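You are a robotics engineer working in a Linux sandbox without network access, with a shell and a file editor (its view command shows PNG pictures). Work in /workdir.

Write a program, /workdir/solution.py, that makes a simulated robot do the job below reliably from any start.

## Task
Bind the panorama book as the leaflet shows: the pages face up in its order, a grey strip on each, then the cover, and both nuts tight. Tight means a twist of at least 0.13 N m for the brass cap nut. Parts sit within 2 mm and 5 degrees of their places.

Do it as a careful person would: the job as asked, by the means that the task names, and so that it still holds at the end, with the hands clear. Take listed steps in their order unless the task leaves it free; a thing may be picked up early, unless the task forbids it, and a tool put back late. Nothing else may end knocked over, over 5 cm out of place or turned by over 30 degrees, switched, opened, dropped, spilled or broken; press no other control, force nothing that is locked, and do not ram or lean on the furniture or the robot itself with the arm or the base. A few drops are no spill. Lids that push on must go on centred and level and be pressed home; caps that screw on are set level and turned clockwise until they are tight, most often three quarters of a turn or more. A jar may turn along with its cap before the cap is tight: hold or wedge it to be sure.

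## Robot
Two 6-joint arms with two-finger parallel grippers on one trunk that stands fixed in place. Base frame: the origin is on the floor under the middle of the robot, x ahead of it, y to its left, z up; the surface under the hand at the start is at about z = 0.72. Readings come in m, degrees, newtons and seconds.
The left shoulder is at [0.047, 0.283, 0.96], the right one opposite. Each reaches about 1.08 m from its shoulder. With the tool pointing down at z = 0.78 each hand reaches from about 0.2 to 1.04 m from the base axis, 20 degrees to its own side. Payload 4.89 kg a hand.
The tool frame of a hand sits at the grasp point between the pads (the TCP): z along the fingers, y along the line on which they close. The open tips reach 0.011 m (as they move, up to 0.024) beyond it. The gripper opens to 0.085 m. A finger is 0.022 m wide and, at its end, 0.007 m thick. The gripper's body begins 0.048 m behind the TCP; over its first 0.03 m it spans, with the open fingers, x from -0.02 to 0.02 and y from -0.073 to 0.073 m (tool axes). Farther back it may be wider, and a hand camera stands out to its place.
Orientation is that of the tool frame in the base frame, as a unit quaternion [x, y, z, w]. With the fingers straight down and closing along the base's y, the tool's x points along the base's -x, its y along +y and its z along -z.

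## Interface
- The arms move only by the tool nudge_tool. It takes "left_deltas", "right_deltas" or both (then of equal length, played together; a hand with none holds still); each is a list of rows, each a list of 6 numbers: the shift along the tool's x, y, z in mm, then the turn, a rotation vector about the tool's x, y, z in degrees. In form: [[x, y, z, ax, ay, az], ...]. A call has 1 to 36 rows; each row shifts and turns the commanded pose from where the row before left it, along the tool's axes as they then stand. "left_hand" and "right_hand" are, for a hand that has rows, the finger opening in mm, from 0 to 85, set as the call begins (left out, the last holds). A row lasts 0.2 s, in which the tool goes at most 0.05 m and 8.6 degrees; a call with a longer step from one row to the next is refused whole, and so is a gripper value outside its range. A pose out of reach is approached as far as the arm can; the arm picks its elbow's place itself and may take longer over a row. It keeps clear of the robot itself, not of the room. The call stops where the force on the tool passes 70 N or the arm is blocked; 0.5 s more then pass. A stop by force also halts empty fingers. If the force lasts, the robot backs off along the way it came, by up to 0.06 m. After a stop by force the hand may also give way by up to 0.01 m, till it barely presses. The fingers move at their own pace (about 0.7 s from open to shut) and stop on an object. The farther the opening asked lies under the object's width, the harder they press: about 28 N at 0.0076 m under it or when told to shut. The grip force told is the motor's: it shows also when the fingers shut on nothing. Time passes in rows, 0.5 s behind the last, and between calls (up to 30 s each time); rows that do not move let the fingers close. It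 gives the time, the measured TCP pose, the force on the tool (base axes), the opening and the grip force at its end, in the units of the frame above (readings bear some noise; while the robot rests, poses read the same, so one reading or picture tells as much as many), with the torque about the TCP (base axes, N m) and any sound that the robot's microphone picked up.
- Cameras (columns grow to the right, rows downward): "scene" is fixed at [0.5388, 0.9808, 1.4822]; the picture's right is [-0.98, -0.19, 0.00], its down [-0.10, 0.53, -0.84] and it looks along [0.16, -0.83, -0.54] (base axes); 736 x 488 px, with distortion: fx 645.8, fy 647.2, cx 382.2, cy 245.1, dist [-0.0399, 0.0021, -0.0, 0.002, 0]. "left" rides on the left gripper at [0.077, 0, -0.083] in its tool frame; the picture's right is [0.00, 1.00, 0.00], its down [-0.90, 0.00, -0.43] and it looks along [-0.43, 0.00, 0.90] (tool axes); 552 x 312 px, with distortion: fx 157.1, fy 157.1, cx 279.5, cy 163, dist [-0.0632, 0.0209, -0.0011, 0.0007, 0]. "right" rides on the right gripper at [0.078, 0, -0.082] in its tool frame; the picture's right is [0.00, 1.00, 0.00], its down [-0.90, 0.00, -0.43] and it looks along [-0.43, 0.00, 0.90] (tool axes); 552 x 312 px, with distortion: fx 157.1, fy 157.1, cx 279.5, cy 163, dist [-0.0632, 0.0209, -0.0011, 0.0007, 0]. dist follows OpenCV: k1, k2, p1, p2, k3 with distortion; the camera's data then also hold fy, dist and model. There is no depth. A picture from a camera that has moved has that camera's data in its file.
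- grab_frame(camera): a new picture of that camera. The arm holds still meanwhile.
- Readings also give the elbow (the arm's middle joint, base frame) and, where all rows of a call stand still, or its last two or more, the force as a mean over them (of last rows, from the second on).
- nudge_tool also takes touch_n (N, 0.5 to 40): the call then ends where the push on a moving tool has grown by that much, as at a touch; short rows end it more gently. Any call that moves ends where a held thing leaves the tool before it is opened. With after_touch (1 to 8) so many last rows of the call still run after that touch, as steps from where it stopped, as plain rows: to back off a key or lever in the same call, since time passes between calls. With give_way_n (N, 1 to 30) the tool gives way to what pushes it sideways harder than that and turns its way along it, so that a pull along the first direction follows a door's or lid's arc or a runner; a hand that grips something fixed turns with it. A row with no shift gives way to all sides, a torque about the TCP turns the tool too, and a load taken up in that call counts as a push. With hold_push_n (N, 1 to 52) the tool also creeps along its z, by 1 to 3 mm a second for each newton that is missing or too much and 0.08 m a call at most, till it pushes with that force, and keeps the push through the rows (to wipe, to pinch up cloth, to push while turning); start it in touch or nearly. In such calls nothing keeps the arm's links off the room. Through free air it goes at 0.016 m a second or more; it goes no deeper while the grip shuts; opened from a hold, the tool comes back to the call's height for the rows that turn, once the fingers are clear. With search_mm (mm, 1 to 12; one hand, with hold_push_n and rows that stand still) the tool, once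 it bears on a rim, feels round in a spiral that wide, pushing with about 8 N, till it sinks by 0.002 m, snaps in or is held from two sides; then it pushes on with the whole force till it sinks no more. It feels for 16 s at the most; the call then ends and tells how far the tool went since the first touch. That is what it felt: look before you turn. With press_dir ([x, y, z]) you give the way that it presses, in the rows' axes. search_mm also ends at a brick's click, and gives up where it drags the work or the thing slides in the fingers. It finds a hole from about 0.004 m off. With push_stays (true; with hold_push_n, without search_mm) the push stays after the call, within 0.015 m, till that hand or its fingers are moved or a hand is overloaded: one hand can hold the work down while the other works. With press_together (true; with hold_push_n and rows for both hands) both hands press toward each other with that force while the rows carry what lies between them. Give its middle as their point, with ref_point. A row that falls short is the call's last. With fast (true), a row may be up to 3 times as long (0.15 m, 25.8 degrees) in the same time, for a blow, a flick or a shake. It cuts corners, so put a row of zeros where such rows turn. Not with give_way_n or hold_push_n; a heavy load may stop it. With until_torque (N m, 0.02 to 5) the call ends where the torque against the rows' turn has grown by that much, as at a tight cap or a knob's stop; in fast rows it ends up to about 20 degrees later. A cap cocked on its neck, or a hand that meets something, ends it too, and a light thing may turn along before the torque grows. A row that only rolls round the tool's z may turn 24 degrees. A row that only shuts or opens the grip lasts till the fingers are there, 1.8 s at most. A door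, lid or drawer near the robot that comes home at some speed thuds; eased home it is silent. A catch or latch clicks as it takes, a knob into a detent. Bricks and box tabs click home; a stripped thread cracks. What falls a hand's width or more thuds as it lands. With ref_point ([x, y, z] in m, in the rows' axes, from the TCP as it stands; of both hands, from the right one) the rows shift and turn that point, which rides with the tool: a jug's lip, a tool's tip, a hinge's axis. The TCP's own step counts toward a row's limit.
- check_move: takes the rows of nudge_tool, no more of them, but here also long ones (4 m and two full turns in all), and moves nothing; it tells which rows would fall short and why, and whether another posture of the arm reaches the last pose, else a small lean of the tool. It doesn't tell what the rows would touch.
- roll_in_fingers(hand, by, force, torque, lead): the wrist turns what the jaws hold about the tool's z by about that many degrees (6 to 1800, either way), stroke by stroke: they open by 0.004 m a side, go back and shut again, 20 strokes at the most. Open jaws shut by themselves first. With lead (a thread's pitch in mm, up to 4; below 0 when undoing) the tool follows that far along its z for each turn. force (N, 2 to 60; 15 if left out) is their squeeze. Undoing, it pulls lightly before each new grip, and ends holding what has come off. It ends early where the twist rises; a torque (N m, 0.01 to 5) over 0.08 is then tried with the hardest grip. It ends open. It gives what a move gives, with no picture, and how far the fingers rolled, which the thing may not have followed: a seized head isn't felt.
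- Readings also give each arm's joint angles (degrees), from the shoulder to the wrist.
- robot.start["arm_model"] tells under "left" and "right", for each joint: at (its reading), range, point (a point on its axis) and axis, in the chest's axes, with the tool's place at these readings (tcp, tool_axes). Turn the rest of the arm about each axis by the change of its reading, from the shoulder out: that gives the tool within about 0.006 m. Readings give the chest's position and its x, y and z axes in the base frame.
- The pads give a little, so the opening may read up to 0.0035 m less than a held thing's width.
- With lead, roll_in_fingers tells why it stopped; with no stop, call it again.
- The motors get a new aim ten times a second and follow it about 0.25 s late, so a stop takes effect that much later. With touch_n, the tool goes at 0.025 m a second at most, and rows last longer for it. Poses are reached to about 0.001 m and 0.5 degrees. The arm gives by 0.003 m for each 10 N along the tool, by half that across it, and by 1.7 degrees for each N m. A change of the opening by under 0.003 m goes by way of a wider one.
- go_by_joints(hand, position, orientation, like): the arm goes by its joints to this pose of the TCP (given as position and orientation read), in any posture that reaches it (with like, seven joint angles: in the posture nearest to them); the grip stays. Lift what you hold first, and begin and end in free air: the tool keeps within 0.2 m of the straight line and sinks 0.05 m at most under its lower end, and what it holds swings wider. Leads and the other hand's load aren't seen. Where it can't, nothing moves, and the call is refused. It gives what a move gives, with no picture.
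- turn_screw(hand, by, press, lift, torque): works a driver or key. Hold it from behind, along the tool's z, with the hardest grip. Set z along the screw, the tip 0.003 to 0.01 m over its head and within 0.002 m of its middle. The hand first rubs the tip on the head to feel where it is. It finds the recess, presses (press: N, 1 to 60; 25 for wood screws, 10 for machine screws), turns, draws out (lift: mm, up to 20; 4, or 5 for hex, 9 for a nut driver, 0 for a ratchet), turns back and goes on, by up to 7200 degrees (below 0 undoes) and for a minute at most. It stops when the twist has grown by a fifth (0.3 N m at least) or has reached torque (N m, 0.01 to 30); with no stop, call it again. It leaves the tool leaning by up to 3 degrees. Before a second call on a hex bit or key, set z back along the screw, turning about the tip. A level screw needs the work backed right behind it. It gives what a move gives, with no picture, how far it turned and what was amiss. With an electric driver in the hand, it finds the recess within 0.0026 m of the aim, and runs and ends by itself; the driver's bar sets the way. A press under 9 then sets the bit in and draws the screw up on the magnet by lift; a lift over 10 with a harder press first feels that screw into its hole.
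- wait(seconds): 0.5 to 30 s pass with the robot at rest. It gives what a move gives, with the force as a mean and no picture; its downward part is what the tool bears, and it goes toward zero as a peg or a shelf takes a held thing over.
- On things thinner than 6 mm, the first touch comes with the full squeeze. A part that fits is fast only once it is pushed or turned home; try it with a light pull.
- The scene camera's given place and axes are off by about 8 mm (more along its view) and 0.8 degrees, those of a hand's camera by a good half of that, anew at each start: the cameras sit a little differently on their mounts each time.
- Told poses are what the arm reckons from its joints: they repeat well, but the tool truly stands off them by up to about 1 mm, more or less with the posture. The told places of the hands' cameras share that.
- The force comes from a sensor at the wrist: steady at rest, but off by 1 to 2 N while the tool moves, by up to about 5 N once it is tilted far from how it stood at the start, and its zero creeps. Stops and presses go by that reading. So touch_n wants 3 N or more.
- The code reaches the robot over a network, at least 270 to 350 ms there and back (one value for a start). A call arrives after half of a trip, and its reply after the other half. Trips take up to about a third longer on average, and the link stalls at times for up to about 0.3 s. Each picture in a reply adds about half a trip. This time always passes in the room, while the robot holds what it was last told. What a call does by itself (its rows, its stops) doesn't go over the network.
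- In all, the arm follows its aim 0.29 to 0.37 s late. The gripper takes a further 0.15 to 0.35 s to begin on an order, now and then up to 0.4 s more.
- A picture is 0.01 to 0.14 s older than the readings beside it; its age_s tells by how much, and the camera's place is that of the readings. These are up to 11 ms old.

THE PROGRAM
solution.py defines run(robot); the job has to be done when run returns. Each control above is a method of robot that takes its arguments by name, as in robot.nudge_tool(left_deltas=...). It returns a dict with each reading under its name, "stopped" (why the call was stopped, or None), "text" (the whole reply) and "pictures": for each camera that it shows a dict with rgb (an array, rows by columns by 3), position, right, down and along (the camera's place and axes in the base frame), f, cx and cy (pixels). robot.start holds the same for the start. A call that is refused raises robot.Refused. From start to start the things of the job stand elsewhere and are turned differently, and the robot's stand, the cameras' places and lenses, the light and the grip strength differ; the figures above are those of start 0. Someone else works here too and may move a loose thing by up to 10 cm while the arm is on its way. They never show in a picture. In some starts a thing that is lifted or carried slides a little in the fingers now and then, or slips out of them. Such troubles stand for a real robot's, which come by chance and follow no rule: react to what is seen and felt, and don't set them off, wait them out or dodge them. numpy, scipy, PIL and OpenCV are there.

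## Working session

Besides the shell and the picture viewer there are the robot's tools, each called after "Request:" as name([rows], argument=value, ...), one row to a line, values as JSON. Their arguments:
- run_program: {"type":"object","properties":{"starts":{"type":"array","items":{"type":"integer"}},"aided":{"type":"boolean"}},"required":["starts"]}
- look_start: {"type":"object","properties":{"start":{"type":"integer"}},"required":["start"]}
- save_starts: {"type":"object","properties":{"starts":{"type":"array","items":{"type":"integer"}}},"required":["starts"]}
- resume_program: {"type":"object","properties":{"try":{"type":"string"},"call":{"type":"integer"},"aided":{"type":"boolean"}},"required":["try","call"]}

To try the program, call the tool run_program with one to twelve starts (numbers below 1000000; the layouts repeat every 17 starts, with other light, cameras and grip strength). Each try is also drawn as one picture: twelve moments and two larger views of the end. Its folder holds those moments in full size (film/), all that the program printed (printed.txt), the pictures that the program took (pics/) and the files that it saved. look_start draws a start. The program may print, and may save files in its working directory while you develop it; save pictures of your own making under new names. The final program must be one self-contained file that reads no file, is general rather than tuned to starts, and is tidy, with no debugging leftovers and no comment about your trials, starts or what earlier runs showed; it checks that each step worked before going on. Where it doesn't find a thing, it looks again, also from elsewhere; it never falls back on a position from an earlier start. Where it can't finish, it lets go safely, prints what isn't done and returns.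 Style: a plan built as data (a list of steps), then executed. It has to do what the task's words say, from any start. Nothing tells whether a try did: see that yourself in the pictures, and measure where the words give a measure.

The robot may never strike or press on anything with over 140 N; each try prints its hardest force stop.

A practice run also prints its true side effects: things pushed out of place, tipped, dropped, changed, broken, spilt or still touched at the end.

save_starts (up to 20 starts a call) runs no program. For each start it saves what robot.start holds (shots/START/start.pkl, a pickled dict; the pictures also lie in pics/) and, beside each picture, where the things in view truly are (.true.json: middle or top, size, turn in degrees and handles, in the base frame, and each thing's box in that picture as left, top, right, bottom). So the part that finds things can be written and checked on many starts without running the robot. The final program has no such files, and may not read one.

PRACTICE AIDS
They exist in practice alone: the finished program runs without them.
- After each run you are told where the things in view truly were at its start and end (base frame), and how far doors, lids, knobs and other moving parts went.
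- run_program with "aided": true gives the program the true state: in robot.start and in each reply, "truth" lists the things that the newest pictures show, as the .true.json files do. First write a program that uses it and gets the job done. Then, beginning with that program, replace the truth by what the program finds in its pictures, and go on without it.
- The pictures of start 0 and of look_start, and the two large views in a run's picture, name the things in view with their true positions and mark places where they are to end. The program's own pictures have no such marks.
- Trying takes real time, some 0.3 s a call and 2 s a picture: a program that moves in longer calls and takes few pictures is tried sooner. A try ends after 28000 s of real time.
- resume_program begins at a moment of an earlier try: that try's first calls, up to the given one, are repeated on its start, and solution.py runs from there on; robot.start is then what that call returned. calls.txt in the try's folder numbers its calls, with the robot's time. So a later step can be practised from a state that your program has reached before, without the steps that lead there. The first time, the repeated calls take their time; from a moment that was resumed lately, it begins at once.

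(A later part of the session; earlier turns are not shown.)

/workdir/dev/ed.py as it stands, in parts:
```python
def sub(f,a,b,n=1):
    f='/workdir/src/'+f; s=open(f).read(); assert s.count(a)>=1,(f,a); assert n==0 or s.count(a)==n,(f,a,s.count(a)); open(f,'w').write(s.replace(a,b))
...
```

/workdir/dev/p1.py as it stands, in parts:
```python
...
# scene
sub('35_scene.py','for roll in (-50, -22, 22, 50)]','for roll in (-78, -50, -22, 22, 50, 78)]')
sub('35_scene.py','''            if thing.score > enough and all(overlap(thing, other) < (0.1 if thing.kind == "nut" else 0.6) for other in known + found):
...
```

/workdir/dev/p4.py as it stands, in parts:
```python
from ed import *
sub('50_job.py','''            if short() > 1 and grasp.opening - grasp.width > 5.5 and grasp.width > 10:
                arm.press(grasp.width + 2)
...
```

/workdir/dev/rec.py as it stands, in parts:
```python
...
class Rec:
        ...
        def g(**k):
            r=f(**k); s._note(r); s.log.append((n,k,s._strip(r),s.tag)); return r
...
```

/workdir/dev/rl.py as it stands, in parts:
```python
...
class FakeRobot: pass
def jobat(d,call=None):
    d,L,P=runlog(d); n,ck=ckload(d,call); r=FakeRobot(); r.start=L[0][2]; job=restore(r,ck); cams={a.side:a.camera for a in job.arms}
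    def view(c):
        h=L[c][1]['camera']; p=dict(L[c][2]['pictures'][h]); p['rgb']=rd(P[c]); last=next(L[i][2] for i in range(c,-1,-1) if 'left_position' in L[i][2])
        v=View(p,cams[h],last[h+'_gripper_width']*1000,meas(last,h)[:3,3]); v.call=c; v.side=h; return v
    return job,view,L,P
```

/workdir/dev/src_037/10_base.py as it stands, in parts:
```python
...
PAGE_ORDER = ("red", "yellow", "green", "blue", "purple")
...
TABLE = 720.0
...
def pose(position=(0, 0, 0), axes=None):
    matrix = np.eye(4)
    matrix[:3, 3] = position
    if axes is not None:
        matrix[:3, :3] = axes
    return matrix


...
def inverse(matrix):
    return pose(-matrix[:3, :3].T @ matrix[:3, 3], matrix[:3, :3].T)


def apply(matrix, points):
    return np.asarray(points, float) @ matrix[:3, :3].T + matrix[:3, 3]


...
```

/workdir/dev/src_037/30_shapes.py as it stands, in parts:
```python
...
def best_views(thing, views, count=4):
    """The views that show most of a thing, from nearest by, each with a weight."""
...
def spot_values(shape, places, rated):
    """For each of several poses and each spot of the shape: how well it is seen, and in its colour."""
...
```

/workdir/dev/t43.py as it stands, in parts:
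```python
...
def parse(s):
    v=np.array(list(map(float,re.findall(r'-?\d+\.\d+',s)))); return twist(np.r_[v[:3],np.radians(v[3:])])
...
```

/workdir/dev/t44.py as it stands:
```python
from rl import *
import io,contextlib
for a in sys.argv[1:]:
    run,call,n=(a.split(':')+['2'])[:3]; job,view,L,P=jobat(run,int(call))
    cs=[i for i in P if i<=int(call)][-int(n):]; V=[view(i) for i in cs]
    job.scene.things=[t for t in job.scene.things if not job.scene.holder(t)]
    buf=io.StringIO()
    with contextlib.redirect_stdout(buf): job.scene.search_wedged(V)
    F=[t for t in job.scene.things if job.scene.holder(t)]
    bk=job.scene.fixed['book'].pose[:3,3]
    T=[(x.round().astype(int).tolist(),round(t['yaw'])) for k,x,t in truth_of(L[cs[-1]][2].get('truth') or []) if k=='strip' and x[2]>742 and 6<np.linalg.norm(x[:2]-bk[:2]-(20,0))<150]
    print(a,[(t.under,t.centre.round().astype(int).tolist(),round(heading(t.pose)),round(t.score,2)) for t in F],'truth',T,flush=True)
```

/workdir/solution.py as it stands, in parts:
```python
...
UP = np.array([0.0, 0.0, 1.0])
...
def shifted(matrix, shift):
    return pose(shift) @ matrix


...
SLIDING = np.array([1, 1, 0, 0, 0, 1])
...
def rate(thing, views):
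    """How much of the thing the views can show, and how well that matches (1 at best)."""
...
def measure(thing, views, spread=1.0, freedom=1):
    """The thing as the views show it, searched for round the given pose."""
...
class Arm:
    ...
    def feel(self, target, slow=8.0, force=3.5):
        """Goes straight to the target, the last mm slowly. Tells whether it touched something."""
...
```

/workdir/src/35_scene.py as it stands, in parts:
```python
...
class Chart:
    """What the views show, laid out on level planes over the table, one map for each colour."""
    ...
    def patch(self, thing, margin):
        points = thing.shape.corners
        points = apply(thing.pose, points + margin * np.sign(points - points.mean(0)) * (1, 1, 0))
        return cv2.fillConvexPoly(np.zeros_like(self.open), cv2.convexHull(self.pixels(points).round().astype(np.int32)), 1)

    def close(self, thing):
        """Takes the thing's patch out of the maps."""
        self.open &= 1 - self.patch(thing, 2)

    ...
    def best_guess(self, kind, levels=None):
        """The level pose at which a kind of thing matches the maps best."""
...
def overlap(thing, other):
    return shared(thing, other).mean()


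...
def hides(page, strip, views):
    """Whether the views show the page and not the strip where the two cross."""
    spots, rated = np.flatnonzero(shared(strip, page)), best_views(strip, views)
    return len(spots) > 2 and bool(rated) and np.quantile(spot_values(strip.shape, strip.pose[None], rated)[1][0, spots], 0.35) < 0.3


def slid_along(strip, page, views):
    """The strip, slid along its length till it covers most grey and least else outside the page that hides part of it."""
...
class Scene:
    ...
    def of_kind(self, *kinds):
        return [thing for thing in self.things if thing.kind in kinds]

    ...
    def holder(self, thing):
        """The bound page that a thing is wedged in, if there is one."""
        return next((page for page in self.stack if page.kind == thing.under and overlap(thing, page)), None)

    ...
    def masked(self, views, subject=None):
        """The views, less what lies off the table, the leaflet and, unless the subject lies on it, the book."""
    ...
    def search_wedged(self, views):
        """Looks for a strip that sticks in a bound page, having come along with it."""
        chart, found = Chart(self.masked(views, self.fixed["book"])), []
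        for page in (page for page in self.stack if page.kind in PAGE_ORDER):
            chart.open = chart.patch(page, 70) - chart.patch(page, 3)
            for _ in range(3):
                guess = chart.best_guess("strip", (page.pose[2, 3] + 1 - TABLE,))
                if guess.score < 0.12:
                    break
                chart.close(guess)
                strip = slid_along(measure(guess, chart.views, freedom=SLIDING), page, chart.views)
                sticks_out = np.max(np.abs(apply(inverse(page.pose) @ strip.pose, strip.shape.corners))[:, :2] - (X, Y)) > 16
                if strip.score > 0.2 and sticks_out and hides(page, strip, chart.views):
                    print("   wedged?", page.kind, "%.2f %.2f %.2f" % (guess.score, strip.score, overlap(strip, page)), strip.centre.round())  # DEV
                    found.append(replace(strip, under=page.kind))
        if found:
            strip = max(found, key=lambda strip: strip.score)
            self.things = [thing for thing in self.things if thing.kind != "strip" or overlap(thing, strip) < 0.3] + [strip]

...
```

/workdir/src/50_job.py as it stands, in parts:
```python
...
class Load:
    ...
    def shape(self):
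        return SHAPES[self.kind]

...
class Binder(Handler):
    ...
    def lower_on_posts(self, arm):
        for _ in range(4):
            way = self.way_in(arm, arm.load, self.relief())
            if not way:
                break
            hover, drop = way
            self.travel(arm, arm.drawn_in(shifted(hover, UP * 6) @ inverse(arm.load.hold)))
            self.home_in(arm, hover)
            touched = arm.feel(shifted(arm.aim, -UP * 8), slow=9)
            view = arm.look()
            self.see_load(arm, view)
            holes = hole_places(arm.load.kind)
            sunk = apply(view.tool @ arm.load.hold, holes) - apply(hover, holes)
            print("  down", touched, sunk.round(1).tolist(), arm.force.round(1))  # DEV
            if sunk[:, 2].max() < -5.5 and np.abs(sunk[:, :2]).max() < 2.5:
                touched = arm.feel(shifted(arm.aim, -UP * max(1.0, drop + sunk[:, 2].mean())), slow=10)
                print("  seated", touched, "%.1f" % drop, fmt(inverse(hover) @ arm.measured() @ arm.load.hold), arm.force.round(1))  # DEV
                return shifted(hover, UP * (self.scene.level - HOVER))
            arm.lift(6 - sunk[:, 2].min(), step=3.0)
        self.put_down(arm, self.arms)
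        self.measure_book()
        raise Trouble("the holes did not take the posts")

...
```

```bash
cd /workdir; python3 dev/mk.py final; cat > /tmp/lint.py <<'EOF'
import ast,re,collections
src=open('/workdir/solution.py').read(); tree=ast.parse(src)
loads=collections.Counter(n.id for n in ast.walk(tree) if isinstance(n,ast.Name) and isinstance(n.ctx,ast.Load))
attrs=collections.Counter(n.attr for n in ast.walk(tree) if isinstance(n,ast.Attribute) and isinstance(n.ctx,ast.Load))
for n in tree.body:
    if isinstance(n,(ast.FunctionDef,ast.ClassDef)) and not loads[n.name]: print('unused',n.name)
    if isinstance(n,ast.Assign):
        for t in ast.walk(n):
            if isinstance(t,ast.Name) and isinstance(t.ctx,ast.Store) and not loads[t.id]: print('unused const',t.id)
    if isinstance(n,(ast.Import,ast.ImportFrom)):
        for a in n.names:
            if not loads[a.asname or a.name]: print('unused import',a.name)
    if isinstance(n,ast.ClassDef):
        for m in n.body:
            if isinstance(m,ast.FunctionDef) and not attrs[m.name] and not m.name.startswith('__'): print('unused method',n.name,m.name)
for n in ast.walk(tree):
    if isinstance(n,ast.Attribute) and isinstance(n.ctx,ast.Store) and not attrs[n.attr]: print('attr never read',n.attr,n.lineno)
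    if isinstance(n,ast.FunctionDef):
        L={x.id for x in ast.walk(n) if isinstance(x,ast.Name) and isinstance(x.ctx,ast.Load)}
        for x in ast.walk(n):
            if isinstance(x,ast.Name) and isinstance(x.ctx,ast.Store) and x.id not in L and x.id!='_': print('unused local',n.name,x.id,x.lineno)
        for a in n.args.args:
            if a.arg not in L and a.arg!='self': print('unused arg',n.name,a.arg)
import builtins
stores={n.id for n in ast.walk(tree) if isinstance(n,ast.Name) and isinstance(n.ctx,ast.Store)}|{n.name for n in ast.walk(tree) if isinstance(n,(ast.FunctionDef,ast.ClassDef,ast.ExceptHandler))}|{a.arg for a in ast.walk(tree) if isinstance(a,ast.arg)}|{a.asname or a.name for a in ast.walk(tree) if isinstance(a,ast.alias)}
print('undefined',[k for k in loads if k not in stores and not hasattr(builtins,k)])
print([ (i+1) for i,l in enumerate(src.split('\n')) if len(l)>150]); print(re.findall(r'.*print\(.*',src)); print('blank3',[src[:m.start()].count('\n') for m in re.finditer(r'\n\n\n\n',src)], len(src.split('\n')))
EOF
python3 /tmp/lint.py; grep -n "DEV\|open(\|truth" solution.py; cat src/20_camera.py
```

```text
unused method Binder thread
unused method Binder screw
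unused method Binder tighten
unused method Binder withdraw
unused run
unused local lower_on_posts touched 2044
unused local lower_on_posts touched 2050
undefined []
[510, 1750]
['            print(f"Stopped: {trouble}. Not done:", "; ".join(" ".join(map(str, left.values())) for left in steps[index:]))', '    print("The book is bound.")']
blank3 [] 2192

# ----------------------------------------------------------------------------------- cameras

def told_pose(picture):
    axes = Rotation.from_matrix(np.c_[picture["right"], picture["down"], picture["along"]])
    return pose(np.array(picture["position"]) * 1000, axes.as_matrix())


def sample(image, pixels, order=cv2.INTER_LINEAR):
    """The image at an array of pixel places (two axes or more); zero outside it."""
    flat = np.asarray(pixels, np.float32).reshape(len(pixels), -1, 2)
    values = cv2.remap(image, flat[..., 0], flat[..., 1], order)
    return values.reshape(pixels.shape[:-1] + image.shape[2:])


def peak(curves):
    """Place of each curve's maximum, to a fraction of a step."""
    rows = np.arange(len(curves))
    best = np.clip(curves.argmax(1), 1, curves.shape[1] - 2)
    left, middle, right = (curves[rows, best + k] for k in (-1, 0, 1))
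    return best + np.clip(0.5 * (left - right) / np.minimum(left - 2 * middle + right, -1e-9), -1, 1)


def tamed(misfits):
    """Misfits rescaled so that the large ones count little in a sum of squares."""
    return np.sign(misfits) * np.sqrt(np.log1p(misfits ** 2))


class Camera:
    """A hand camera. `told` is its place on the tool as told; `fix` takes that to the true one."""

    def __init__(self, picture, tool):
        self.told = inverse(tool) @ told_pose(picture)
        self.fix, self.tone = np.eye(4), np.zeros(3)
        self.focal = np.array([picture["f"], picture["fy"]])
        self.centre = np.array([picture["cx"], picture["cy"]])
        self.dist = picture["dist"]
        self.shape = picture["rgb"].shape[:2]
        grid = lattice(range(self.shape[0]), range(self.shape[1]))[:, ::-1].reshape(*self.shape, 2)
        self.rays = np.dstack([(grid - self.centre) / self.focal, np.ones(self.shape)])
        for _ in range(12):
            self.rays[..., :2] -= 0.7 * (self.pixels(self.rays) - grid) / self.focal

    @property
    def mount(self):
        return self.told @ self.fix

    def pixels(self, points):
        """Where points, given in the camera's own frame, appear."""
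        k1, k2, p1, p2, k3 = self.dist
        depth = np.maximum(points[..., 2], 1.0)
        x, y = points[..., 0] / depth, points[..., 1] / depth
        r = np.minimum(x * x + y * y, 9.0)
        gain = 1 + r * (k1 + r * (k2 + r * k3))
        return self.centre + self.focal * np.stack([x * gain + 2 * p1 * x * y + p2 * (r + 2 * x * x),
                                                    y * gain + 2 * p2 * x * y + p1 * (r + 2 * y * y)], -1)

    def clear_of_gripper(self, opening):
        """1 where the picture shows the room, 0 where it shows the gripper."""
        clear = np.ones(self.shape, np.uint8)
        tip, half = tip_reach(opening), opening / 2
        shapes = [corners((-20, 20, -42, 42, -80, -62))]
        for side in (-1, 1):
            shapes.append(corners((-11.5, 11.5, half - 0.3, half + 9, tip - 40, tip + 0.5)) * (1, side, 1))
            shapes.append(np.r_[corners((-15, 15, half + 3, half + 20, tip - 45, tip - 24)),
                                corners((-20, 20, 8, 66, -72, -60))] * (1, side, 1))
        for shape in shapes:
            outline = self.pixels(apply(inverse(self.mount), shape))
            cv2.fillConvexPoly(clear, cv2.convexHull(outline.round().astype(np.int32)), 0)
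        clear[[0, -1]] = clear[:, [0, -1]] = 0
        return cv2.erode(clear, np.ones((3, 3), np.uint8)).astype(np.float32)

    def finger_edges(self, views, reach):
        """Points on the edges of the open fingers, where the pictures show them, and the normals."""
        image = np.median([view.rgb.mean(2) for view in views], 0).astype(np.float32)
        half = np.mean([view.opening for view in views]) / 2
        tip = tip_reach(2 * half)
        edges = [edge for y in (-half, half) for edge in (
            ((7, y, tip), (-7, y, tip), (0, 0, 1)), ((-11, y, tip - 6), (-11, y, tip - 34), (-1, 0, 0)))]
        points = np.vstack([np.linspace(a, b, 8) for a, b, _ in edges])
        along = np.repeat([unit(np.subtract(b, a)) for a, b, _ in edges], 8, 0)
        outward = np.repeat([out for _, _, out in edges], 8, 0)
        places, normals = edge_normals(lambda p: self.pixels(apply(inverse(self.mount), p)), points, along, outward)
        steps = np.arange(-reach - 1, reach + 1.01, 0.25)
        profiles = sample(image, places[:, None] + steps[:, None] * normals[:, None], cv2.INTER_CUBIC)
        found = steps[2] + 0.25 * peak(profiles[:, 4:] - profiles[:, :-4])
        return points, places + found[:, None] * normals, normals

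    def calibrate(self, views):
        """Finds the camera's true place from spots that two pictures share and from the fingers."""
        told = np.array([view.told for view in views])
        terms = np.vstack([np.c_[axes[:3, :3] @ self.told[:3, :3].T, np.eye(3)[:, :2]] for axes in told])
        spans = np.hstack([view.told[:3, 3] - view.reading for view in views])
        self.told = pose(np.linalg.lstsq(terms, spans, rcond=None)[0][:3], self.told[:3, :3])
        state = np.zeros(6)
        for reach in (9, 4, 2):
            if reach > 2:
                first, second, rays, partners = shared_spots(views)
            points, places, normals = self.finger_edges(views, reach)

            def misfit(x):
                eyes = told @ twist(x)
                skew = unit(np.cross(np.einsum("nij,nj->ni", eyes[first, :3, :3], rays),
                                     np.einsum("nij,nj->ni", eyes[second, :3, :3], partners)))
                gaps = np.sum(skew * (eyes[first, :3, 3] - eyes[second, :3, 3]), 1)
                fingers = np.sum((self.pixels(apply(inverse(self.told @ twist(x)), points)) - places) * normals, 1)
                return np.r_[tamed(gaps / 0.3) * np.sqrt(60 / len(gaps)), tamed(fingers / (0.25 * reach)) * 2,
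                             x / (12, 12, 12, 0.02, 0.02, 0.02)]

            state = least_squares(misfit, state, x_scale=(1, 1, 1, 0.005, 0.005, 0.005)).x
            self.fix = twist(state)
        for view in views:
            view.clear = self.clear_of_gripper(view.opening)
        self.tone = table_tone(views)


def edge_normals(project, points, along, outward):
    """Pixels of points on edges, and the edges' outward normals in the picture."""
    places = project(points)
    normals = unit(project(points + 0.1 * along) - places)[:, ::-1] * (1, -1)
    return places, normals * np.sign(np.sum(normals * (project(points + 0.1 * outward) - places), 1))[:, None]


def shared_spots(views):
    """Marked spots of the table that pairs of views both show: the two views, and a ray in each."""
    centre = np.mean([view.pose[:3, 3] for view in views], 0)
    size = 600
    origin = np.array([centre[0] - size / 2, centre[1] - size / 2, TABLE + 15])
    ground = (origin + lattice(range(size), range(size), [0])).reshape(size, size, 3)
    maps, masks = [], []
    for view in views:
        pixels = view.project(ground)
        maps.append(sample(view.rgb.mean(2), pixels, cv2.INTER_CUBIC))
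        near = np.linalg.norm(ground[..., :2] - view.pose[:2, 3], axis=-1) < 200
        mask = (sample(view.clear, pixels) > 0.99) & near & (pixels[..., 1] < 230)
        masks.append(cv2.erode(mask.astype(np.uint8), np.ones((15, 15), np.uint8)))
    pairs = []
    for i, j in itertools.permutations(range(len(views)), 2):
        both = masks[i] & masks[j]
        if both.sum() < 3000:
            continue
        a, b = (np.clip(maps[k] * 100 / maps[k][both > 0].mean(), 0, 255).astype(np.uint8) for k in (i, j))
        spots = cv2.goodFeaturesToTrack(a, 40, 0.03, 8, mask=both, blockSize=5)
        if spots is None:
            continue
        there, found, _ = cv2.calcOpticalFlowPyrLK(a, b, spots, None, winSize=(11, 11), maxLevel=2)
        back, again, _ = cv2.calcOpticalFlowPyrLK(b, a, there, None, winSize=(11, 11), maxLevel=2)
        for k in np.flatnonzero(found[:, 0] & again[:, 0] & (np.linalg.norm(back - spots, axis=2)[:, 0] < 0.3)):
            pairs.append([i, j] + [apply(inverse(views[n].pose), origin + (spot[k, 0, 1], spot[k, 0, 0], 0))
                                   for n, spot in ((i, spots), (j, there))])
    if len(pairs) < 30:
        raise Trouble("the pictures share too little to calibrate the camera")
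    return [np.array(column) for column in zip(*pairs)]


# Each colour runs from a dull to a vivid shade of (log red/green, log blue/green), has a spread
# round that line, and a log brightness. All are taken relative to the table top.
COLOURS = {
    "table": ((-0.05, 0.08), (0.06, -0.10), 0.025, -0.05),
    "wood": ((-0.08, -0.02), (0.02, -0.24), 0.025, 0.35),
    "white": ((-0.21, 0.16), (-0.18, 0.11), 0.030, 0.85),
    "grey": ((-0.21, 0.21), (-0.26, 0.28), 0.037, 0.10),
    "leather": ((0.24, 0.02), (0.44, -0.27), 0.050, -0.10),
    "red": ((0.60, 0.14), (1.00, 0.12), 0.090, -0.10),
    "yellow": ((-0.03, -0.46), (-0.01, -1.20), 0.070, 0.25),
    "green": ((-0.55, -0.13), (-1.05, -0.38), 0.090, -0.10),
    "blue": ((-0.46, 0.62), (-0.75, 0.82), 0.070, 0.00),
    "purple": ((0.06, 0.65), (0.23, 1.03), 0.080, 0.10),
    "gleam": ((-0.24, -0.02), (-0.16, -0.45), 0.040, 1.00),
}
BLENDS = {**{colour: (colour,) for colour in COLOURS if colour != "gleam"},
          "ground": ("table", "wood"), "brass": ("yellow", "gleam")}
LAYER = {colour: index for index, colour in enumerate(BLENDS)}


def log_colours(rgb):
    red, green, blue = np.moveaxis(np.log(rgb + 4), -1, 0)
    return np.stack([red - green, blue - green, (red + green + blue) / 3], -1)


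def table_tone(views):
    """The colour that most of the table under the views has."""
    tones = []
    for view in views:
        pixels = view.project(lattice(*(np.arange(-150, 151, 10) + c for c in view.pose[:2, 3]), [TABLE]))[None]
        tones.append(log_colours(sample(view.rgb, pixels)[sample(view.clear, pixels) > 0.99]))
    tones = np.vstack(tones)
    tones = tones[(np.abs(tones[:, 0] - 0.28) < 0.18) & (np.abs(tones[:, 1] + 0.28) < 0.22)]
    if len(tones) < 100:
        raise Trouble("the table is not in view")
    tone = np.median(tones, 0)
    for _ in range(3):
        tone = np.median(tones[(tones[:, 2] < tone[2] + 0.2) & (tones[:, 2] > tone[2] - 0.4)
                               & (tones[:, 0] + tones[:, 1] > tone[0] + tone[1] - 0.06)], 0)
    return tone


class View:
    """One picture of a hand camera."""

    def __init__(self, picture, camera, opening, reading):
        self.camera, self.opening, self.reading = camera, opening, reading
        self.told = told_pose(picture)
        self.rgb = picture["rgb"].astype(np.float32)
        self.clear = camera.clear_of_gripper(opening)

    @property
    def pose(self):
        return self.told @ self.camera.fix

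    @property
    def tool(self):
        return self.pose @ inverse(self.camera.mount)

    def project(self, points):
        return self.camera.pixels(apply(inverse(self.pose), points))

    def shows(self, place, box):
        """Which pixels look into a box that is given in the frame `place`."""
        frame = inverse(place) @ self.pose
        near, far = 0.0, np.inf
        for axis in range(3):
            pace = np.float32(self.camera.rays @ frame[axis, :3] + 1e-9)
            first, second = ((bound - frame[axis, 3]) / pace for bound in box[2 * axis:2 * axis + 2])
            near, far = np.maximum(near, np.minimum(first, second)), np.minimum(far, np.maximum(first, second))
        return near < far

    def without(self, pixels):
        """The same view, with these pixels left out of account."""
        view = copy.copy(self)
        view.layers, view.clear = self.layers, self.clear * ~pixels
        return view

    @cached_property
    def layers(self):
        """For each LAYER, one under the other, how surely each pixel has that colour (0 to 255)."""
        tones = log_colours(cv2.GaussianBlur(self.rgb, (0, 0), 0.6)) - np.float32(self.camera.tone)
        chroma, brightness = tones[..., :2], tones[..., 2]
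        odds = {}
        for colour, (dull, vivid, spread, level) in COLOURS.items():
            line, offset = np.float32(np.subtract(vivid, dull)), chroma - np.float32(dull)
            offset -= np.clip(offset @ line / (line @ line), 0, 1)[..., None] * line
            misfit = (offset ** 2).sum(2) / spread ** 2 + np.maximum((brightness - level) / 0.3, (level - brightness) / 0.55) ** 2
            odds[colour] = (1 + misfit / 8) ** -4
        total = sum(odds.values()) + 1e-3 + 0.05 * (brightness < -1)
        return np.vstack([(255 * sum(odds[colour] for colour in blend) / total).astype(np.uint8) for blend in BLENDS.values()])

    def colour_at(self, pixels, layer):
        rows = np.clip(pixels[..., 1], 0, len(self.rgb) - 1) + len(self.rgb) * layer
        return sample(self.layers, np.stack([pixels[..., 0], rows], -1)) / 255
```

```bash
cd /workdir/dev; cat > /tmp/e3.py <<'EOF'
from ed import *
sub('35_scene.py', '''                strip = slid_along(measure(guess, chart.views, freedom=SLIDING), page, chart.views)
''', '''                guess = measure(guess, chart.views, freedom=SLIDING)
                strip = slid_along(guess, page, chart.views)
                rivals = [rate(other, chart.views)[1] for other in self.of_kind("strip") + [guess]
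                          if overlap(other, strip) > 0.2 and not overlap(other, page)]
''')
sub('35_scene.py', '''                if strip.score > 0.2 and sticks_out and hides(page, strip, chart.views):
''', '''                if strip.score > max([0.4] + rivals) and sticks_out and hides(page, strip, chart.views):
''')
sub('50_job.py', '''            touched = arm.feel(shifted(arm.aim, -UP * 8), slow=9)
''', '''            arm.feel(shifted(arm.aim, -UP * 8), slow=9)
''')
sub('50_job.py', '''print("  down", touched, sunk''', '''print("  down", sunk''')
sub('50_job.py', '''                touched = arm.feel(shifted(arm.aim, -UP * max(1.0, drop''', '''                arm.feel(shifted(arm.aim, -UP * max(1.0, drop''')
sub('50_job.py', '''print("  seated", touched, "%.1f"''', '''print("  seated", "%.1f"''')
EOF
PYTHONPATH=. python3 /tmp/e3.py; cd ..; python3 dev/mk.py final; sed -n '510p;1750p' solution.py; awk 'length>140' solution.py | wc -l; python3 dev/mk.py; cd dev; (python3 t44.py 037_start77:236:4 037_start77:307:4 037_start63:163:4 037_start83:204:4 037_start83:261 037_start83:772 037_start83:881 037_start66:207:4 037_start66:244 037_start85:217:4 037_start85:222 037_start85:279 037_start85:345 > /tmp/a.txt 2>&1 &  python3 t44.py 037_start75:149:4 037_start75:154 037_start75:197 037_start75:333:4  037_start81:210:4 037_start81:215 037_start81:260 037_start81:276 > /tmp/b.txt 2>&1; wait); cat /tmp/a.txt /tmp/b.txt; for s in 68 62 64 58 61 73 74; do grep -H "wedged? " ../runs/036_start$s/out.txt 2>/dev/null | awk '{print $1}' | uniq | tr '\n' ' '; done; grep -c "wedged" ../runs/037_start79/out.txt
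```

```text
SHAPES["leaflet"] = Shape([(-215, 215, z * 0.47 - 4, 190, 0, z + 15) for z in range(0, 260, 15)], line("white", (-210, 0), (210, 0), 0, spacing=12), (0,), (8, 4, 0, 0, 0, 2), insets=(4,))
        self.forget_closeups()
11
037_start77:236:4 [('red', [858, 75, 743], 82, np.float64(0.52))] truth []
037_start77:307:4 [] truth []
037_start63:163:4 [] truth []
037_start83:204:4 [('green', [850, -143, 754], 112, np.float64(0.65))] truth [([850, -144, 753], 112)]
037_start83:261 [('green', [851, -144, 754], 112, np.float64(0.58))] truth [([850, -144, 753], 112)]
037_start83:772 [('green', [787, -137, 754], 43, np.float64(0.62))] truth [([786, -137, 753], 43)]
037_start83:881 [('yellow', [765, -134, 749], 30, np.float64(0.69))] truth [([764, -133, 752], 31)]
037_start66:207:4 [('yellow', [850, -148, 748], 113, np.float64(0.63))] truth [([851, -145, 753], 112)]
037_start66:244 [('yellow', [852, -142, 748], 112, np.float64(0.45))] truth [([851, -145, 754], 112)]
037_start85:217:4 [('green', [827, -76, 752], 132, np.float64(0.61))] truth [([827, -77, 755], 132)]
037_start85:222 [('green', [827, -76, 752], 132, np.float64(0.6))] truth [([827, -77, 755], 132)]
037_start85:279 [('green', [836, -96, 752], 145, np.float64(0.65))] truth [([836, -96, 755], 145)]
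037_start85:345 [('green', [834, -112, 752], 131, np.float64(0.6))] truth [([834, -112, 754], 131)]
037_start75:149:4 [('yellow', [801, -5, 748], 105, np.float64(0.62))] truth [([802, -5, 749], -75)]
037_start75:154 [('yellow', [802, -4, 748], 105, np.float64(0.64))] truth [([802, -5, 749], -75)]
037_start75:197 [('yellow', [797, -4, 748], 108, np.float64(0.67))] truth [([798, -6, 750], -71)]
037_start75:333:4 [] truth []
037_start81:210:4 [('green', [766, -119, 754], 29, np.float64(0.7))] truth [([766, -119, 756], 29)]
037_start81:215 [('green', [765, -119, 754], 28, np.float64(0.62))] truth [([766, -119, 756], 29)]
037_start81:260 [('green', [754, -99, 754], 15, np.float64(0.58))] truth [([755, -99, 757], 16)]
037_start81:276 [('green', [754, -101, 754], 18, np.float64(0.57))] truth [([755, -99, 757], 16)]
../runs/036_start68/out.txt:[199] ../runs/036_start68/out.txt:[203] ../runs/036_start68/out.txt:[380] ../runs/036_start68/out.txt:[384] ../runs/036_start64/out.txt:[202] ../runs/036_start64/out.txt:[207] 0
```

```bash
cd /workdir/dev; python3 rl.py full 037_start77 229 231 234 236; sed -n 1,148p ../src/30_shapes.py | cut -c1-220
```

```text
# ------------------------------------------------------------------------------------ shapes
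# A part's frame lies in the middle of its underside: x along its length, y toward its holes.

HALF_LENGTH, HALF_WIDTH = 70.0, 28.0
HOLE_X, HOLE_Y, HOLE_RADIUS = 45.0, 20.0, 3.25
PAGE, HINGE, STRIP, COVER, NUT = 5.5, 2.0, 3.5, 4.0, 11.5
NUT_RADIUS, POST_RADIUS, POST = 9.0, 2.5, 39.0
BED = 20.0
BOARD, RAIL = 8.0, 17.0
RESTS = ("rest", "short rest")
RISE = {"strip": STRIP, "cover": COVER, "nut": 0.0, **dict.fromkeys(PAGE_ORDER, HINGE)}
SLIDING = np.array([1, 1, 0, 0, 0, 1])
OPPONENTS = np.array([(1, -1, 0), (0, -1, 1), (0.13, 0.13, 0.13)]).T


def line(colour, start, end, z, drop=0.0, rim=True, spacing=7.0):
    """Edge points, with the named colour to the left of the way from start to end.

    A row holds: point, direction, outward normal, height of the side that shares its colour, radius (of an
    upright rod), colour layer, and whether the colour ends there.
    """
    start, end = np.r_[start, z][:3], np.r_[end, z][:3]
    count = max(5, round(np.linalg.norm(end - start) / spacing))
    along = unit(end - start)
    return [np.r_[start + (end - start) * (k + 0.5) / count, along, unit(np.cross(along, UP)), drop, 0, LAYER[colour], rim]
            for k in range(count)]


def chain(colour, points, z, drop=0.0, **options):
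    return [row for a, b in zip(points, points[1:]) for row in line(colour, a, b, z, drop, **options)]


def frame(colour, x, y0, y1, z, drop=0.0, **options):
    return chain(colour, [(-x, y0), (x, y0), (x, y1), (-x, y1), (-x, y0)], z, drop, **options)


def circle(colour, centre, radius, z, drop=0.0, count=8, rim=True):
    """Edge points round a disc, or round a hole if the radius is negative."""
    angles = np.arange(count) * 2 * np.pi / count
    return [np.r_[np.r_[centre, z] + radius * out, np.cross(UP, out), out, drop, 0, LAYER[colour], rim]
            for out in np.c_[np.cos(angles), np.sin(angles), 0 * angles]]


def holes(colour, y, z):
    return [row for x in (-HOLE_X, HOLE_X) for row in circle(colour, (x, y), -HOLE_RADIUS, z, rim=False)]


def posts(level=0.0):
    sides = [np.r_[x, HOLE_Y, z, UP, 0, 0, 0, 0, side * POST_RADIUS, LAYER["brass"], 0]
             for x in (-HOLE_X, HOLE_X) for side in (-1, 1) for z in np.linspace(level + 4, POST - 1, 14)]
    return sides + [row for x in (-HOLE_X, HOLE_X) for row in circle("brass", (x, HOLE_Y), POST_RADIUS, POST, rim=False)]


class Shape:
    """What is known of a kind of thing: its solids, its edges and how it may lie."""

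    def __init__(self, solids, edges, levels, play, marks=(), insets=(2.5,), ground="ground", half_turn=False):
        self.solids, self.levels, self.half_turn = solids, levels, half_turn
        self.play = np.r_[play[:3], np.radians(play[3:])]
        self.set_edges(edges)
        points, outward, layer = self.points[self.rim], self.outward[self.rim], self.layer[self.rim]
        inside = np.vstack([points - inset * outward for inset in insets])
        outside = np.vstack([points + (inset + 2) * outward for inset in insets])
        layer = np.tile(layer, len(insets))
        spots = [(inside, layer, 1.0), (inside, LAYER[ground], -0.7), (outside, layer, -0.6)]
        spots += [(np.linspace(a, b, 8), LAYER[colour], weight) for colour, a, b, weight in marks]
        self.spots = np.vstack([p for p, _, _ in spots])
        self.spot_layer = np.hstack([np.broadcast_to(k, len(p)) for p, k, _ in spots])
        self.spot_weight = np.hstack([np.full(len(p), w) for p, _, w in spots]) / len(inside)
        self.inside = slice(len(inside))
        # When a part leans steeply, its side comes into view, and the spots beside it have to make way.
        self.spot_dodge = np.zeros_like(self.spots)
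        self.spot_dodge[2 * len(inside):3 * len(inside), 2] = -5 * np.tile(outward[:, 1], len(insets))
        self.corners = np.vstack([corners(box) for box in solids])
        self.top = self.corners[:, 2].max()

    def set_edges(self, edges):
        rows = np.array(edges)
        self.points, self.along, self.outward = rows[:, 0:3], rows[:, 3:6], rows[:, 6:9]
        self.drop, self.radius, self.layer, self.rim = rows[:, 9], rows[:, 10], rows[:, 11].astype(int), rows[:, 12] > 0

    @cached_property
    def face(self):
        """Points all over the top."""
        return np.vstack([lattice(*(np.linspace(a + 1, b - 1, int(b - a) // 4 + 1) for a, b in (box[0:2], box[2:4])), [box[5]])
                          for box in self.solids])

    @property
    def sole(self):
        return self.face * (1, 1, 0)

    def outline(self, place, view):
        """The edge points that make the shape's outline in a view, and their outward normals."""
        sight = apply(inverse(place), view.pose[:3, 3]) - self.points
        outward = self.outward + np.sign(self.radius)[:, None] * unit(np.cross(sight, UP))
        lit = self.rim & (self.outward @ place[2, :3] > 0.35)
        lowered = np.where(lit, self.points[:, 2], self.drop) * (np.sum(sight * self.outward, 1) > 0)
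        return self.points + np.abs(self.radius)[:, None] * outward - lowered[:, None] * UP, outward


LOOSE = dict(levels=(1, 9, 18), play=(4, 4, 5, 12, 5, 4))
X, Y = HALF_LENGTH, HALF_WIDTH


def page_shape(colour):
    edges = (frame(colour, X, -Y, 10, PAGE, PAGE / 2) + holes("white", HOLE_Y, HINGE)
             + chain("white", [(X, 10), (X, Y), (-X, Y), (-X, 10)], HINGE)
             + frame(colour, 62, -23, 5, PAGE, rim=False, spacing=12))
    return Shape([(-X, X, -Y, 10, 0, PAGE), (-X, X, 10, Y, 0, HINGE)], edges, **LOOSE)


def rest_shape(half):
    return Shape([(-75, 75, -half, half, 0, BOARD)] + [(x - 4, x + 4, -half, half, BOARD, RAIL) for x in (-56, 56)],
                 frame("wood", 75, -half, half, BOARD, BOARD, spacing=12), (0,), (4, 4, 0, 0, 0, 3),
                 [(colour, (x, -half + 22, BOARD), (x, half - 22, BOARD), weight)
                  for x in (-45, -15, 15, 45) for colour, weight in (("wood", 1.5), ("table", -1.5))],
                 insets=(3, 10), ground="table", half_turn=True)


SHAPES = {colour: page_shape(colour) for colour in PAGE_ORDER}
SHAPES["strip"] = Shape([(-X, X, -8, 8, 0, STRIP)], frame("grey", X, -8, 8, STRIP, spacing=5.5) + holes("grey", 0, STRIP),
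                        marks=[("grey", (x, -0.5, STRIP), (x, 0.5, STRIP), -0.2) for x in (-HOLE_X, HOLE_X)], half_turn=True, **LOOSE)
SHAPES["cover"] = Shape([(-X, X, -Y, Y, 0, COVER)], frame("leather", X, -Y, Y, COVER, COVER) + holes("leather", HOLE_Y, COVER),
                        marks=[("leather", (-40, y, COVER), (40, y, COVER), np.sign(y)) for y in (-11, -7, 9, 13)], **LOOSE)
SHAPES["nut"] = Shape([(-NUT_RADIUS, NUT_RADIUS, -NUT_RADIUS, NUT_RADIUS, 0, NUT)],
                      circle("brass", (0, 0), NUT_RADIUS - 0.7, NUT, count=24), (0, 8), (3, 3, 0, 0, 0, 0), insets=(3,))
SHAPES["book"] = Shape([(-X - 11, X + 11, -35, 35, -BED, 0), (-X - 11, -X, -35, 35, 0, 10), (X, X + 11, -35, 35, 0, 10)]
                       + [(x - 2.5, x + 2.5, HOLE_Y - 2.5, HOLE_Y + 2.5, 0, POST) for x in (-HOLE_X, HOLE_X)],
                       frame("leather", X, -Y, Y, 0, COVER / 2) + posts(), (BED,), (3, 3, 1, 0, 0, 3),
                       [("wood", (x, -25, 6), (x, 25, 6), 1) for x in (-76, 76)]
                       + [("brass", (x, HOLE_Y, POST - 9), (x, HOLE_Y, POST - 1), 3) for x in (-HOLE_X, HOLE_X)], ground="table")
SHAPES["rest"] = rest_shape(125)
SHAPES["short rest"] = rest_shape(115)
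SHAPES["leaflet"] = Shape([(-215, 215, z * 0.47 - 4, 190, 0, z + 15) for z in range(0, 260, 15)], line("white", (-210, 0), (210, 0), 0, spacing=12), (0,), (8, 4, 0, 0, 0, 2), insets=(4,))


# How a nut that has tumbled by so many degrees lies in the upright pose that stands in for it.
TUMBLES = {0: np.eye(4), 90: pose((-NUT / 2, 0, NUT_RADIUS)) @ turn("y", 90), 180: pose((0, 0, NUT)) @ turn("y", 180)}


@dataclass(eq=False)
class Thing:
    """A thing on the table. `under` names the part that hides some of it."""
    kind: str
    pose: np.ndarray
    score: float = 0.0
    closeups: tuple = ()
```

View /workdir/v/a.png

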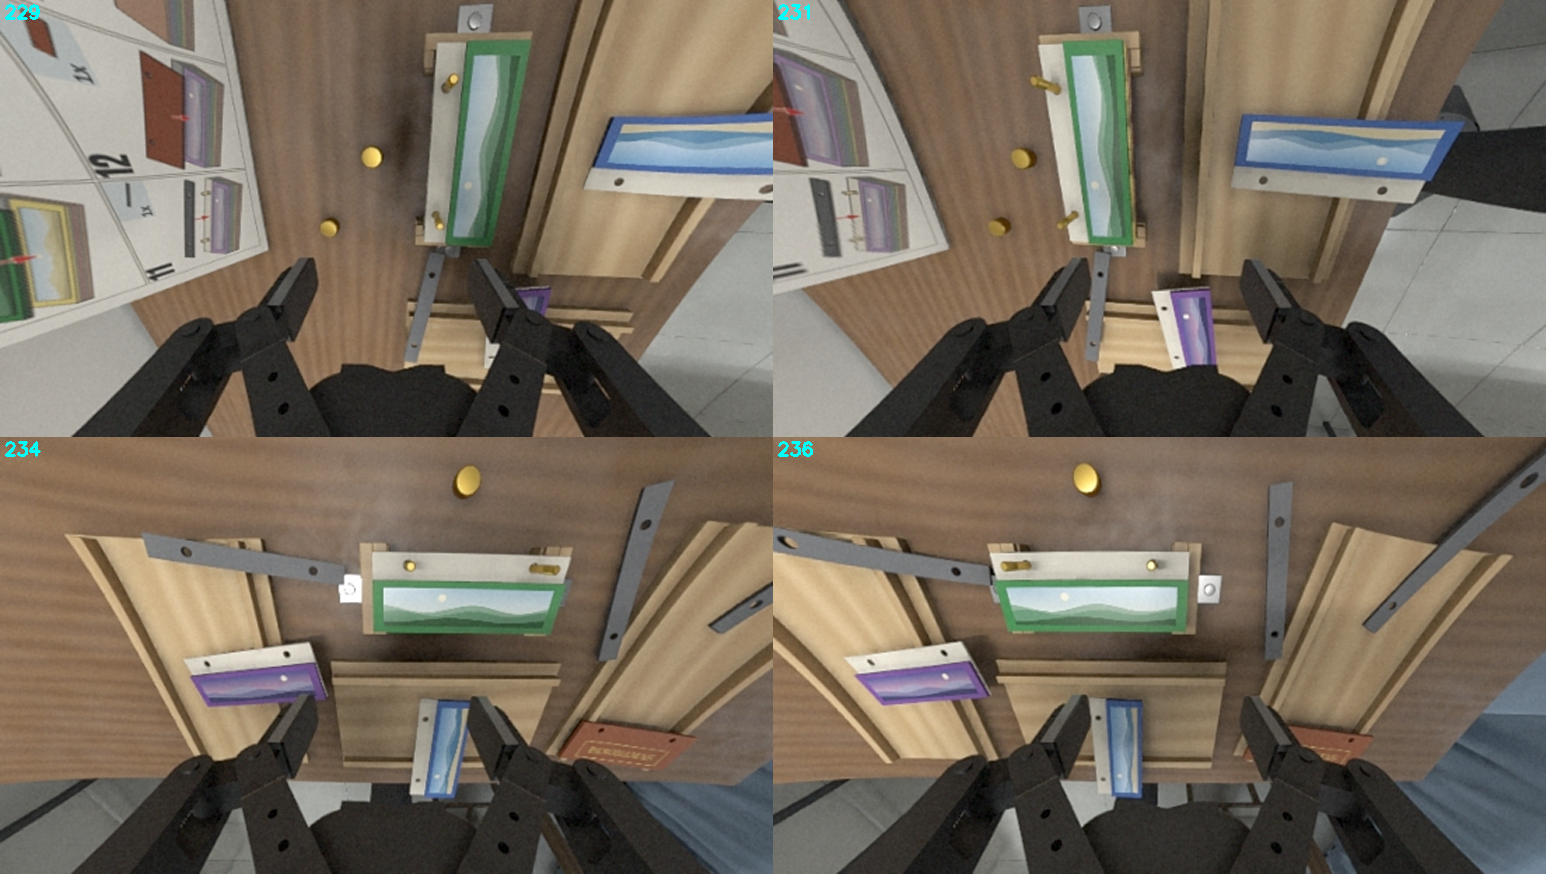

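```bash
cd /workdir/dev; cat > t45.py <<'EOF'
from rl import *
for a in sys.argv[1:]:
    run,call,n=(a.split(':')+['2'])[:3]; job,view,L,P=jobat(run,int(call)); S=job.scene
    cs=[i for i in P if i<=int(call)][-int(n):]; V=[view(i) for i in cs]
    S.things=[t for t in S.things if not S.holder(t)]
    chart=Chart(S.masked(V,S.fixed['book'])); out=[]
    for page in (p for p in S.stack if p.kind in PAGE_ORDER):
        chart.open = chart.patch(page, 70) - chart.patch(page, 3)
        for _ in range(3):
            guess = chart.best_guess("strip", (page.pose[2, 3] + 1 - TABLE,))
            if guess.score<0.12: break
            chart.close(guess); guess=measure(guess,chart.views,freedom=SLIDING); strip=slid_along(guess,page,chart.views)
            if strip.score>0.35 and hides(page,strip,chart.views):
                pts=apply(inverse(page.pose)@strip.pose,strip.shape.spots[strip.shape.inside]); g=np.max(np.abs(pts[:,:2])-(X,Y),1)
                if g.max()<14: continue
                grey=spot_values(strip.shape,strip.pose[None],best_views(strip,chart.views))[1][0,strip.shape.inside]
                out.append('%s %.2f guess %.2f/%.2f near %.2f far %.2f known %s'%(page.kind[0],strip.score,guess.score,overlap(guess,page),grey[(g>2)&(g<14)].mean(),grey[g>=14].mean(),['%.2f/%.2f/%.2f'%(o.score,rate(o,chart.views)[1],overlap(o,page)) for o in S.of_kind('strip') if overlap(o,strip)>0.1]))
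    print(a[9:],*out,sep='\n    ',flush=True)
EOF
(python3 t45.py 037_start77:236:4 037_start77:307:4 037_start63:163:4 037_start83:204:4 037_start83:261 037_start83:772  037_start66:207:4 037_start66:244 037_start85:222 037_start85:345 > /tmp/a.txt 2>&1 &  python3 t45.py 037_start75:149:4 037_start75:154 037_start75:333:4  037_start81:210:4 037_start81:215 037_start81:260 036_start68:203 036_start68:384 036_start64:207 > /tmp/b.txt 2>&1; wait); cat /tmp/a.txt /tmp/b.txt
```

```text
77:236:4
    r 0.52 guess 0.40/0.45 near 0.12 far 0.86 known []
    y 0.51 guess 0.37/0.47 near 0.29 far 0.82 known []
    g 0.41 guess 0.35/0.53 near 0.46 far 0.76 known []
77:307:4
    r 0.36 guess 0.26/0.48 near 0.10 far 0.69 known []
63:163:4
    r 0.39 guess 0.40/0.00 near 0.00 far 0.68 known ['0.74/0.63/0.00']
83:204:4
    r 0.61 guess 0.51/0.00 near 0.79 far 0.95 known []
    y 0.61 guess 0.46/0.00 near 0.86 far 0.90 known []
    g 0.65 guess 0.43/0.00 near 0.97 far 0.96 known []
83:261
    r 0.37 guess 0.37/0.35 near 0.67 far 0.71 known []
    y 0.58 guess 0.46/0.12 near 0.74 far 0.84 known []
    g 0.58 guess 0.47/0.05 near 0.88 far 0.87 known []
83:772
    y 0.56 guess 0.63/0.30 near 0.69 far 0.84 known []
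    g 0.62 guess 0.62/0.30 near 0.86 far 0.84 known []
66:207:4
    y 0.63 guess 0.45/0.00 near 0.84 far 0.96 known []
    g 0.63 guess 0.42/0.02 near 0.97 far 0.96 known []
66:244
    y 0.45 guess 0.50/0.05 near 0.75 far 0.79 known []
    g 0.56 guess 0.64/0.00 near 0.88 far 0.87 known []
85:222
    y 0.41 guess 0.43/0.47 near 0.79 far 0.79 known []
    g 0.60 guess 0.60/0.45 near 0.95 far 0.92 known []
85:345
    y 0.42 guess 0.42/0.28 near 0.72 far 0.79 known []
    g 0.60 guess 0.60/0.27 near 0.86 far 0.88 known []
75:149:4
    r 0.47 guess 0.47/0.15 near 0.57 far 0.80 known []
    y 0.62 guess 0.62/0.20 near 0.85 far 0.94 known []
75:154
    r 0.38 guess 0.40/0.18 near 0.64 far 0.74 known []
    y 0.64 guess 0.64/0.20 near 0.90 far 0.95 known []
75:333:4
81:210:4
    y 0.62 guess 0.58/0.33 near 0.93 far 0.87 known []
    g 0.70 guess 0.67/0.27 near 0.97 far 0.92 known []
81:215
    y 0.40 guess 0.40/0.05 near 0.59 far 0.70 known []
    g 0.62 guess 0.65/0.03 near 0.91 far 0.82 known []
81:260
    y 0.37 guess 0.37/0.13 near 0.62 far 0.67 known []
    g 0.58 guess 0.43/0.00 near 0.88 far 0.76 known []
68:203
    y 0.36 guess 0.40/0.47 near 0.65 far 0.81 known []
    g 0.58 guess 0.58/0.43 near 0.94 far 0.86 known []
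68:384
    y 0.56 guess 0.55/0.07 near 0.69 far 0.74 known []
    g 0.75 guess 0.75/0.08 near 0.84 far 0.84 known []
64:207
    g 0.57 guess 0.57/0.30 near 0.91 far 0.82 known []
```

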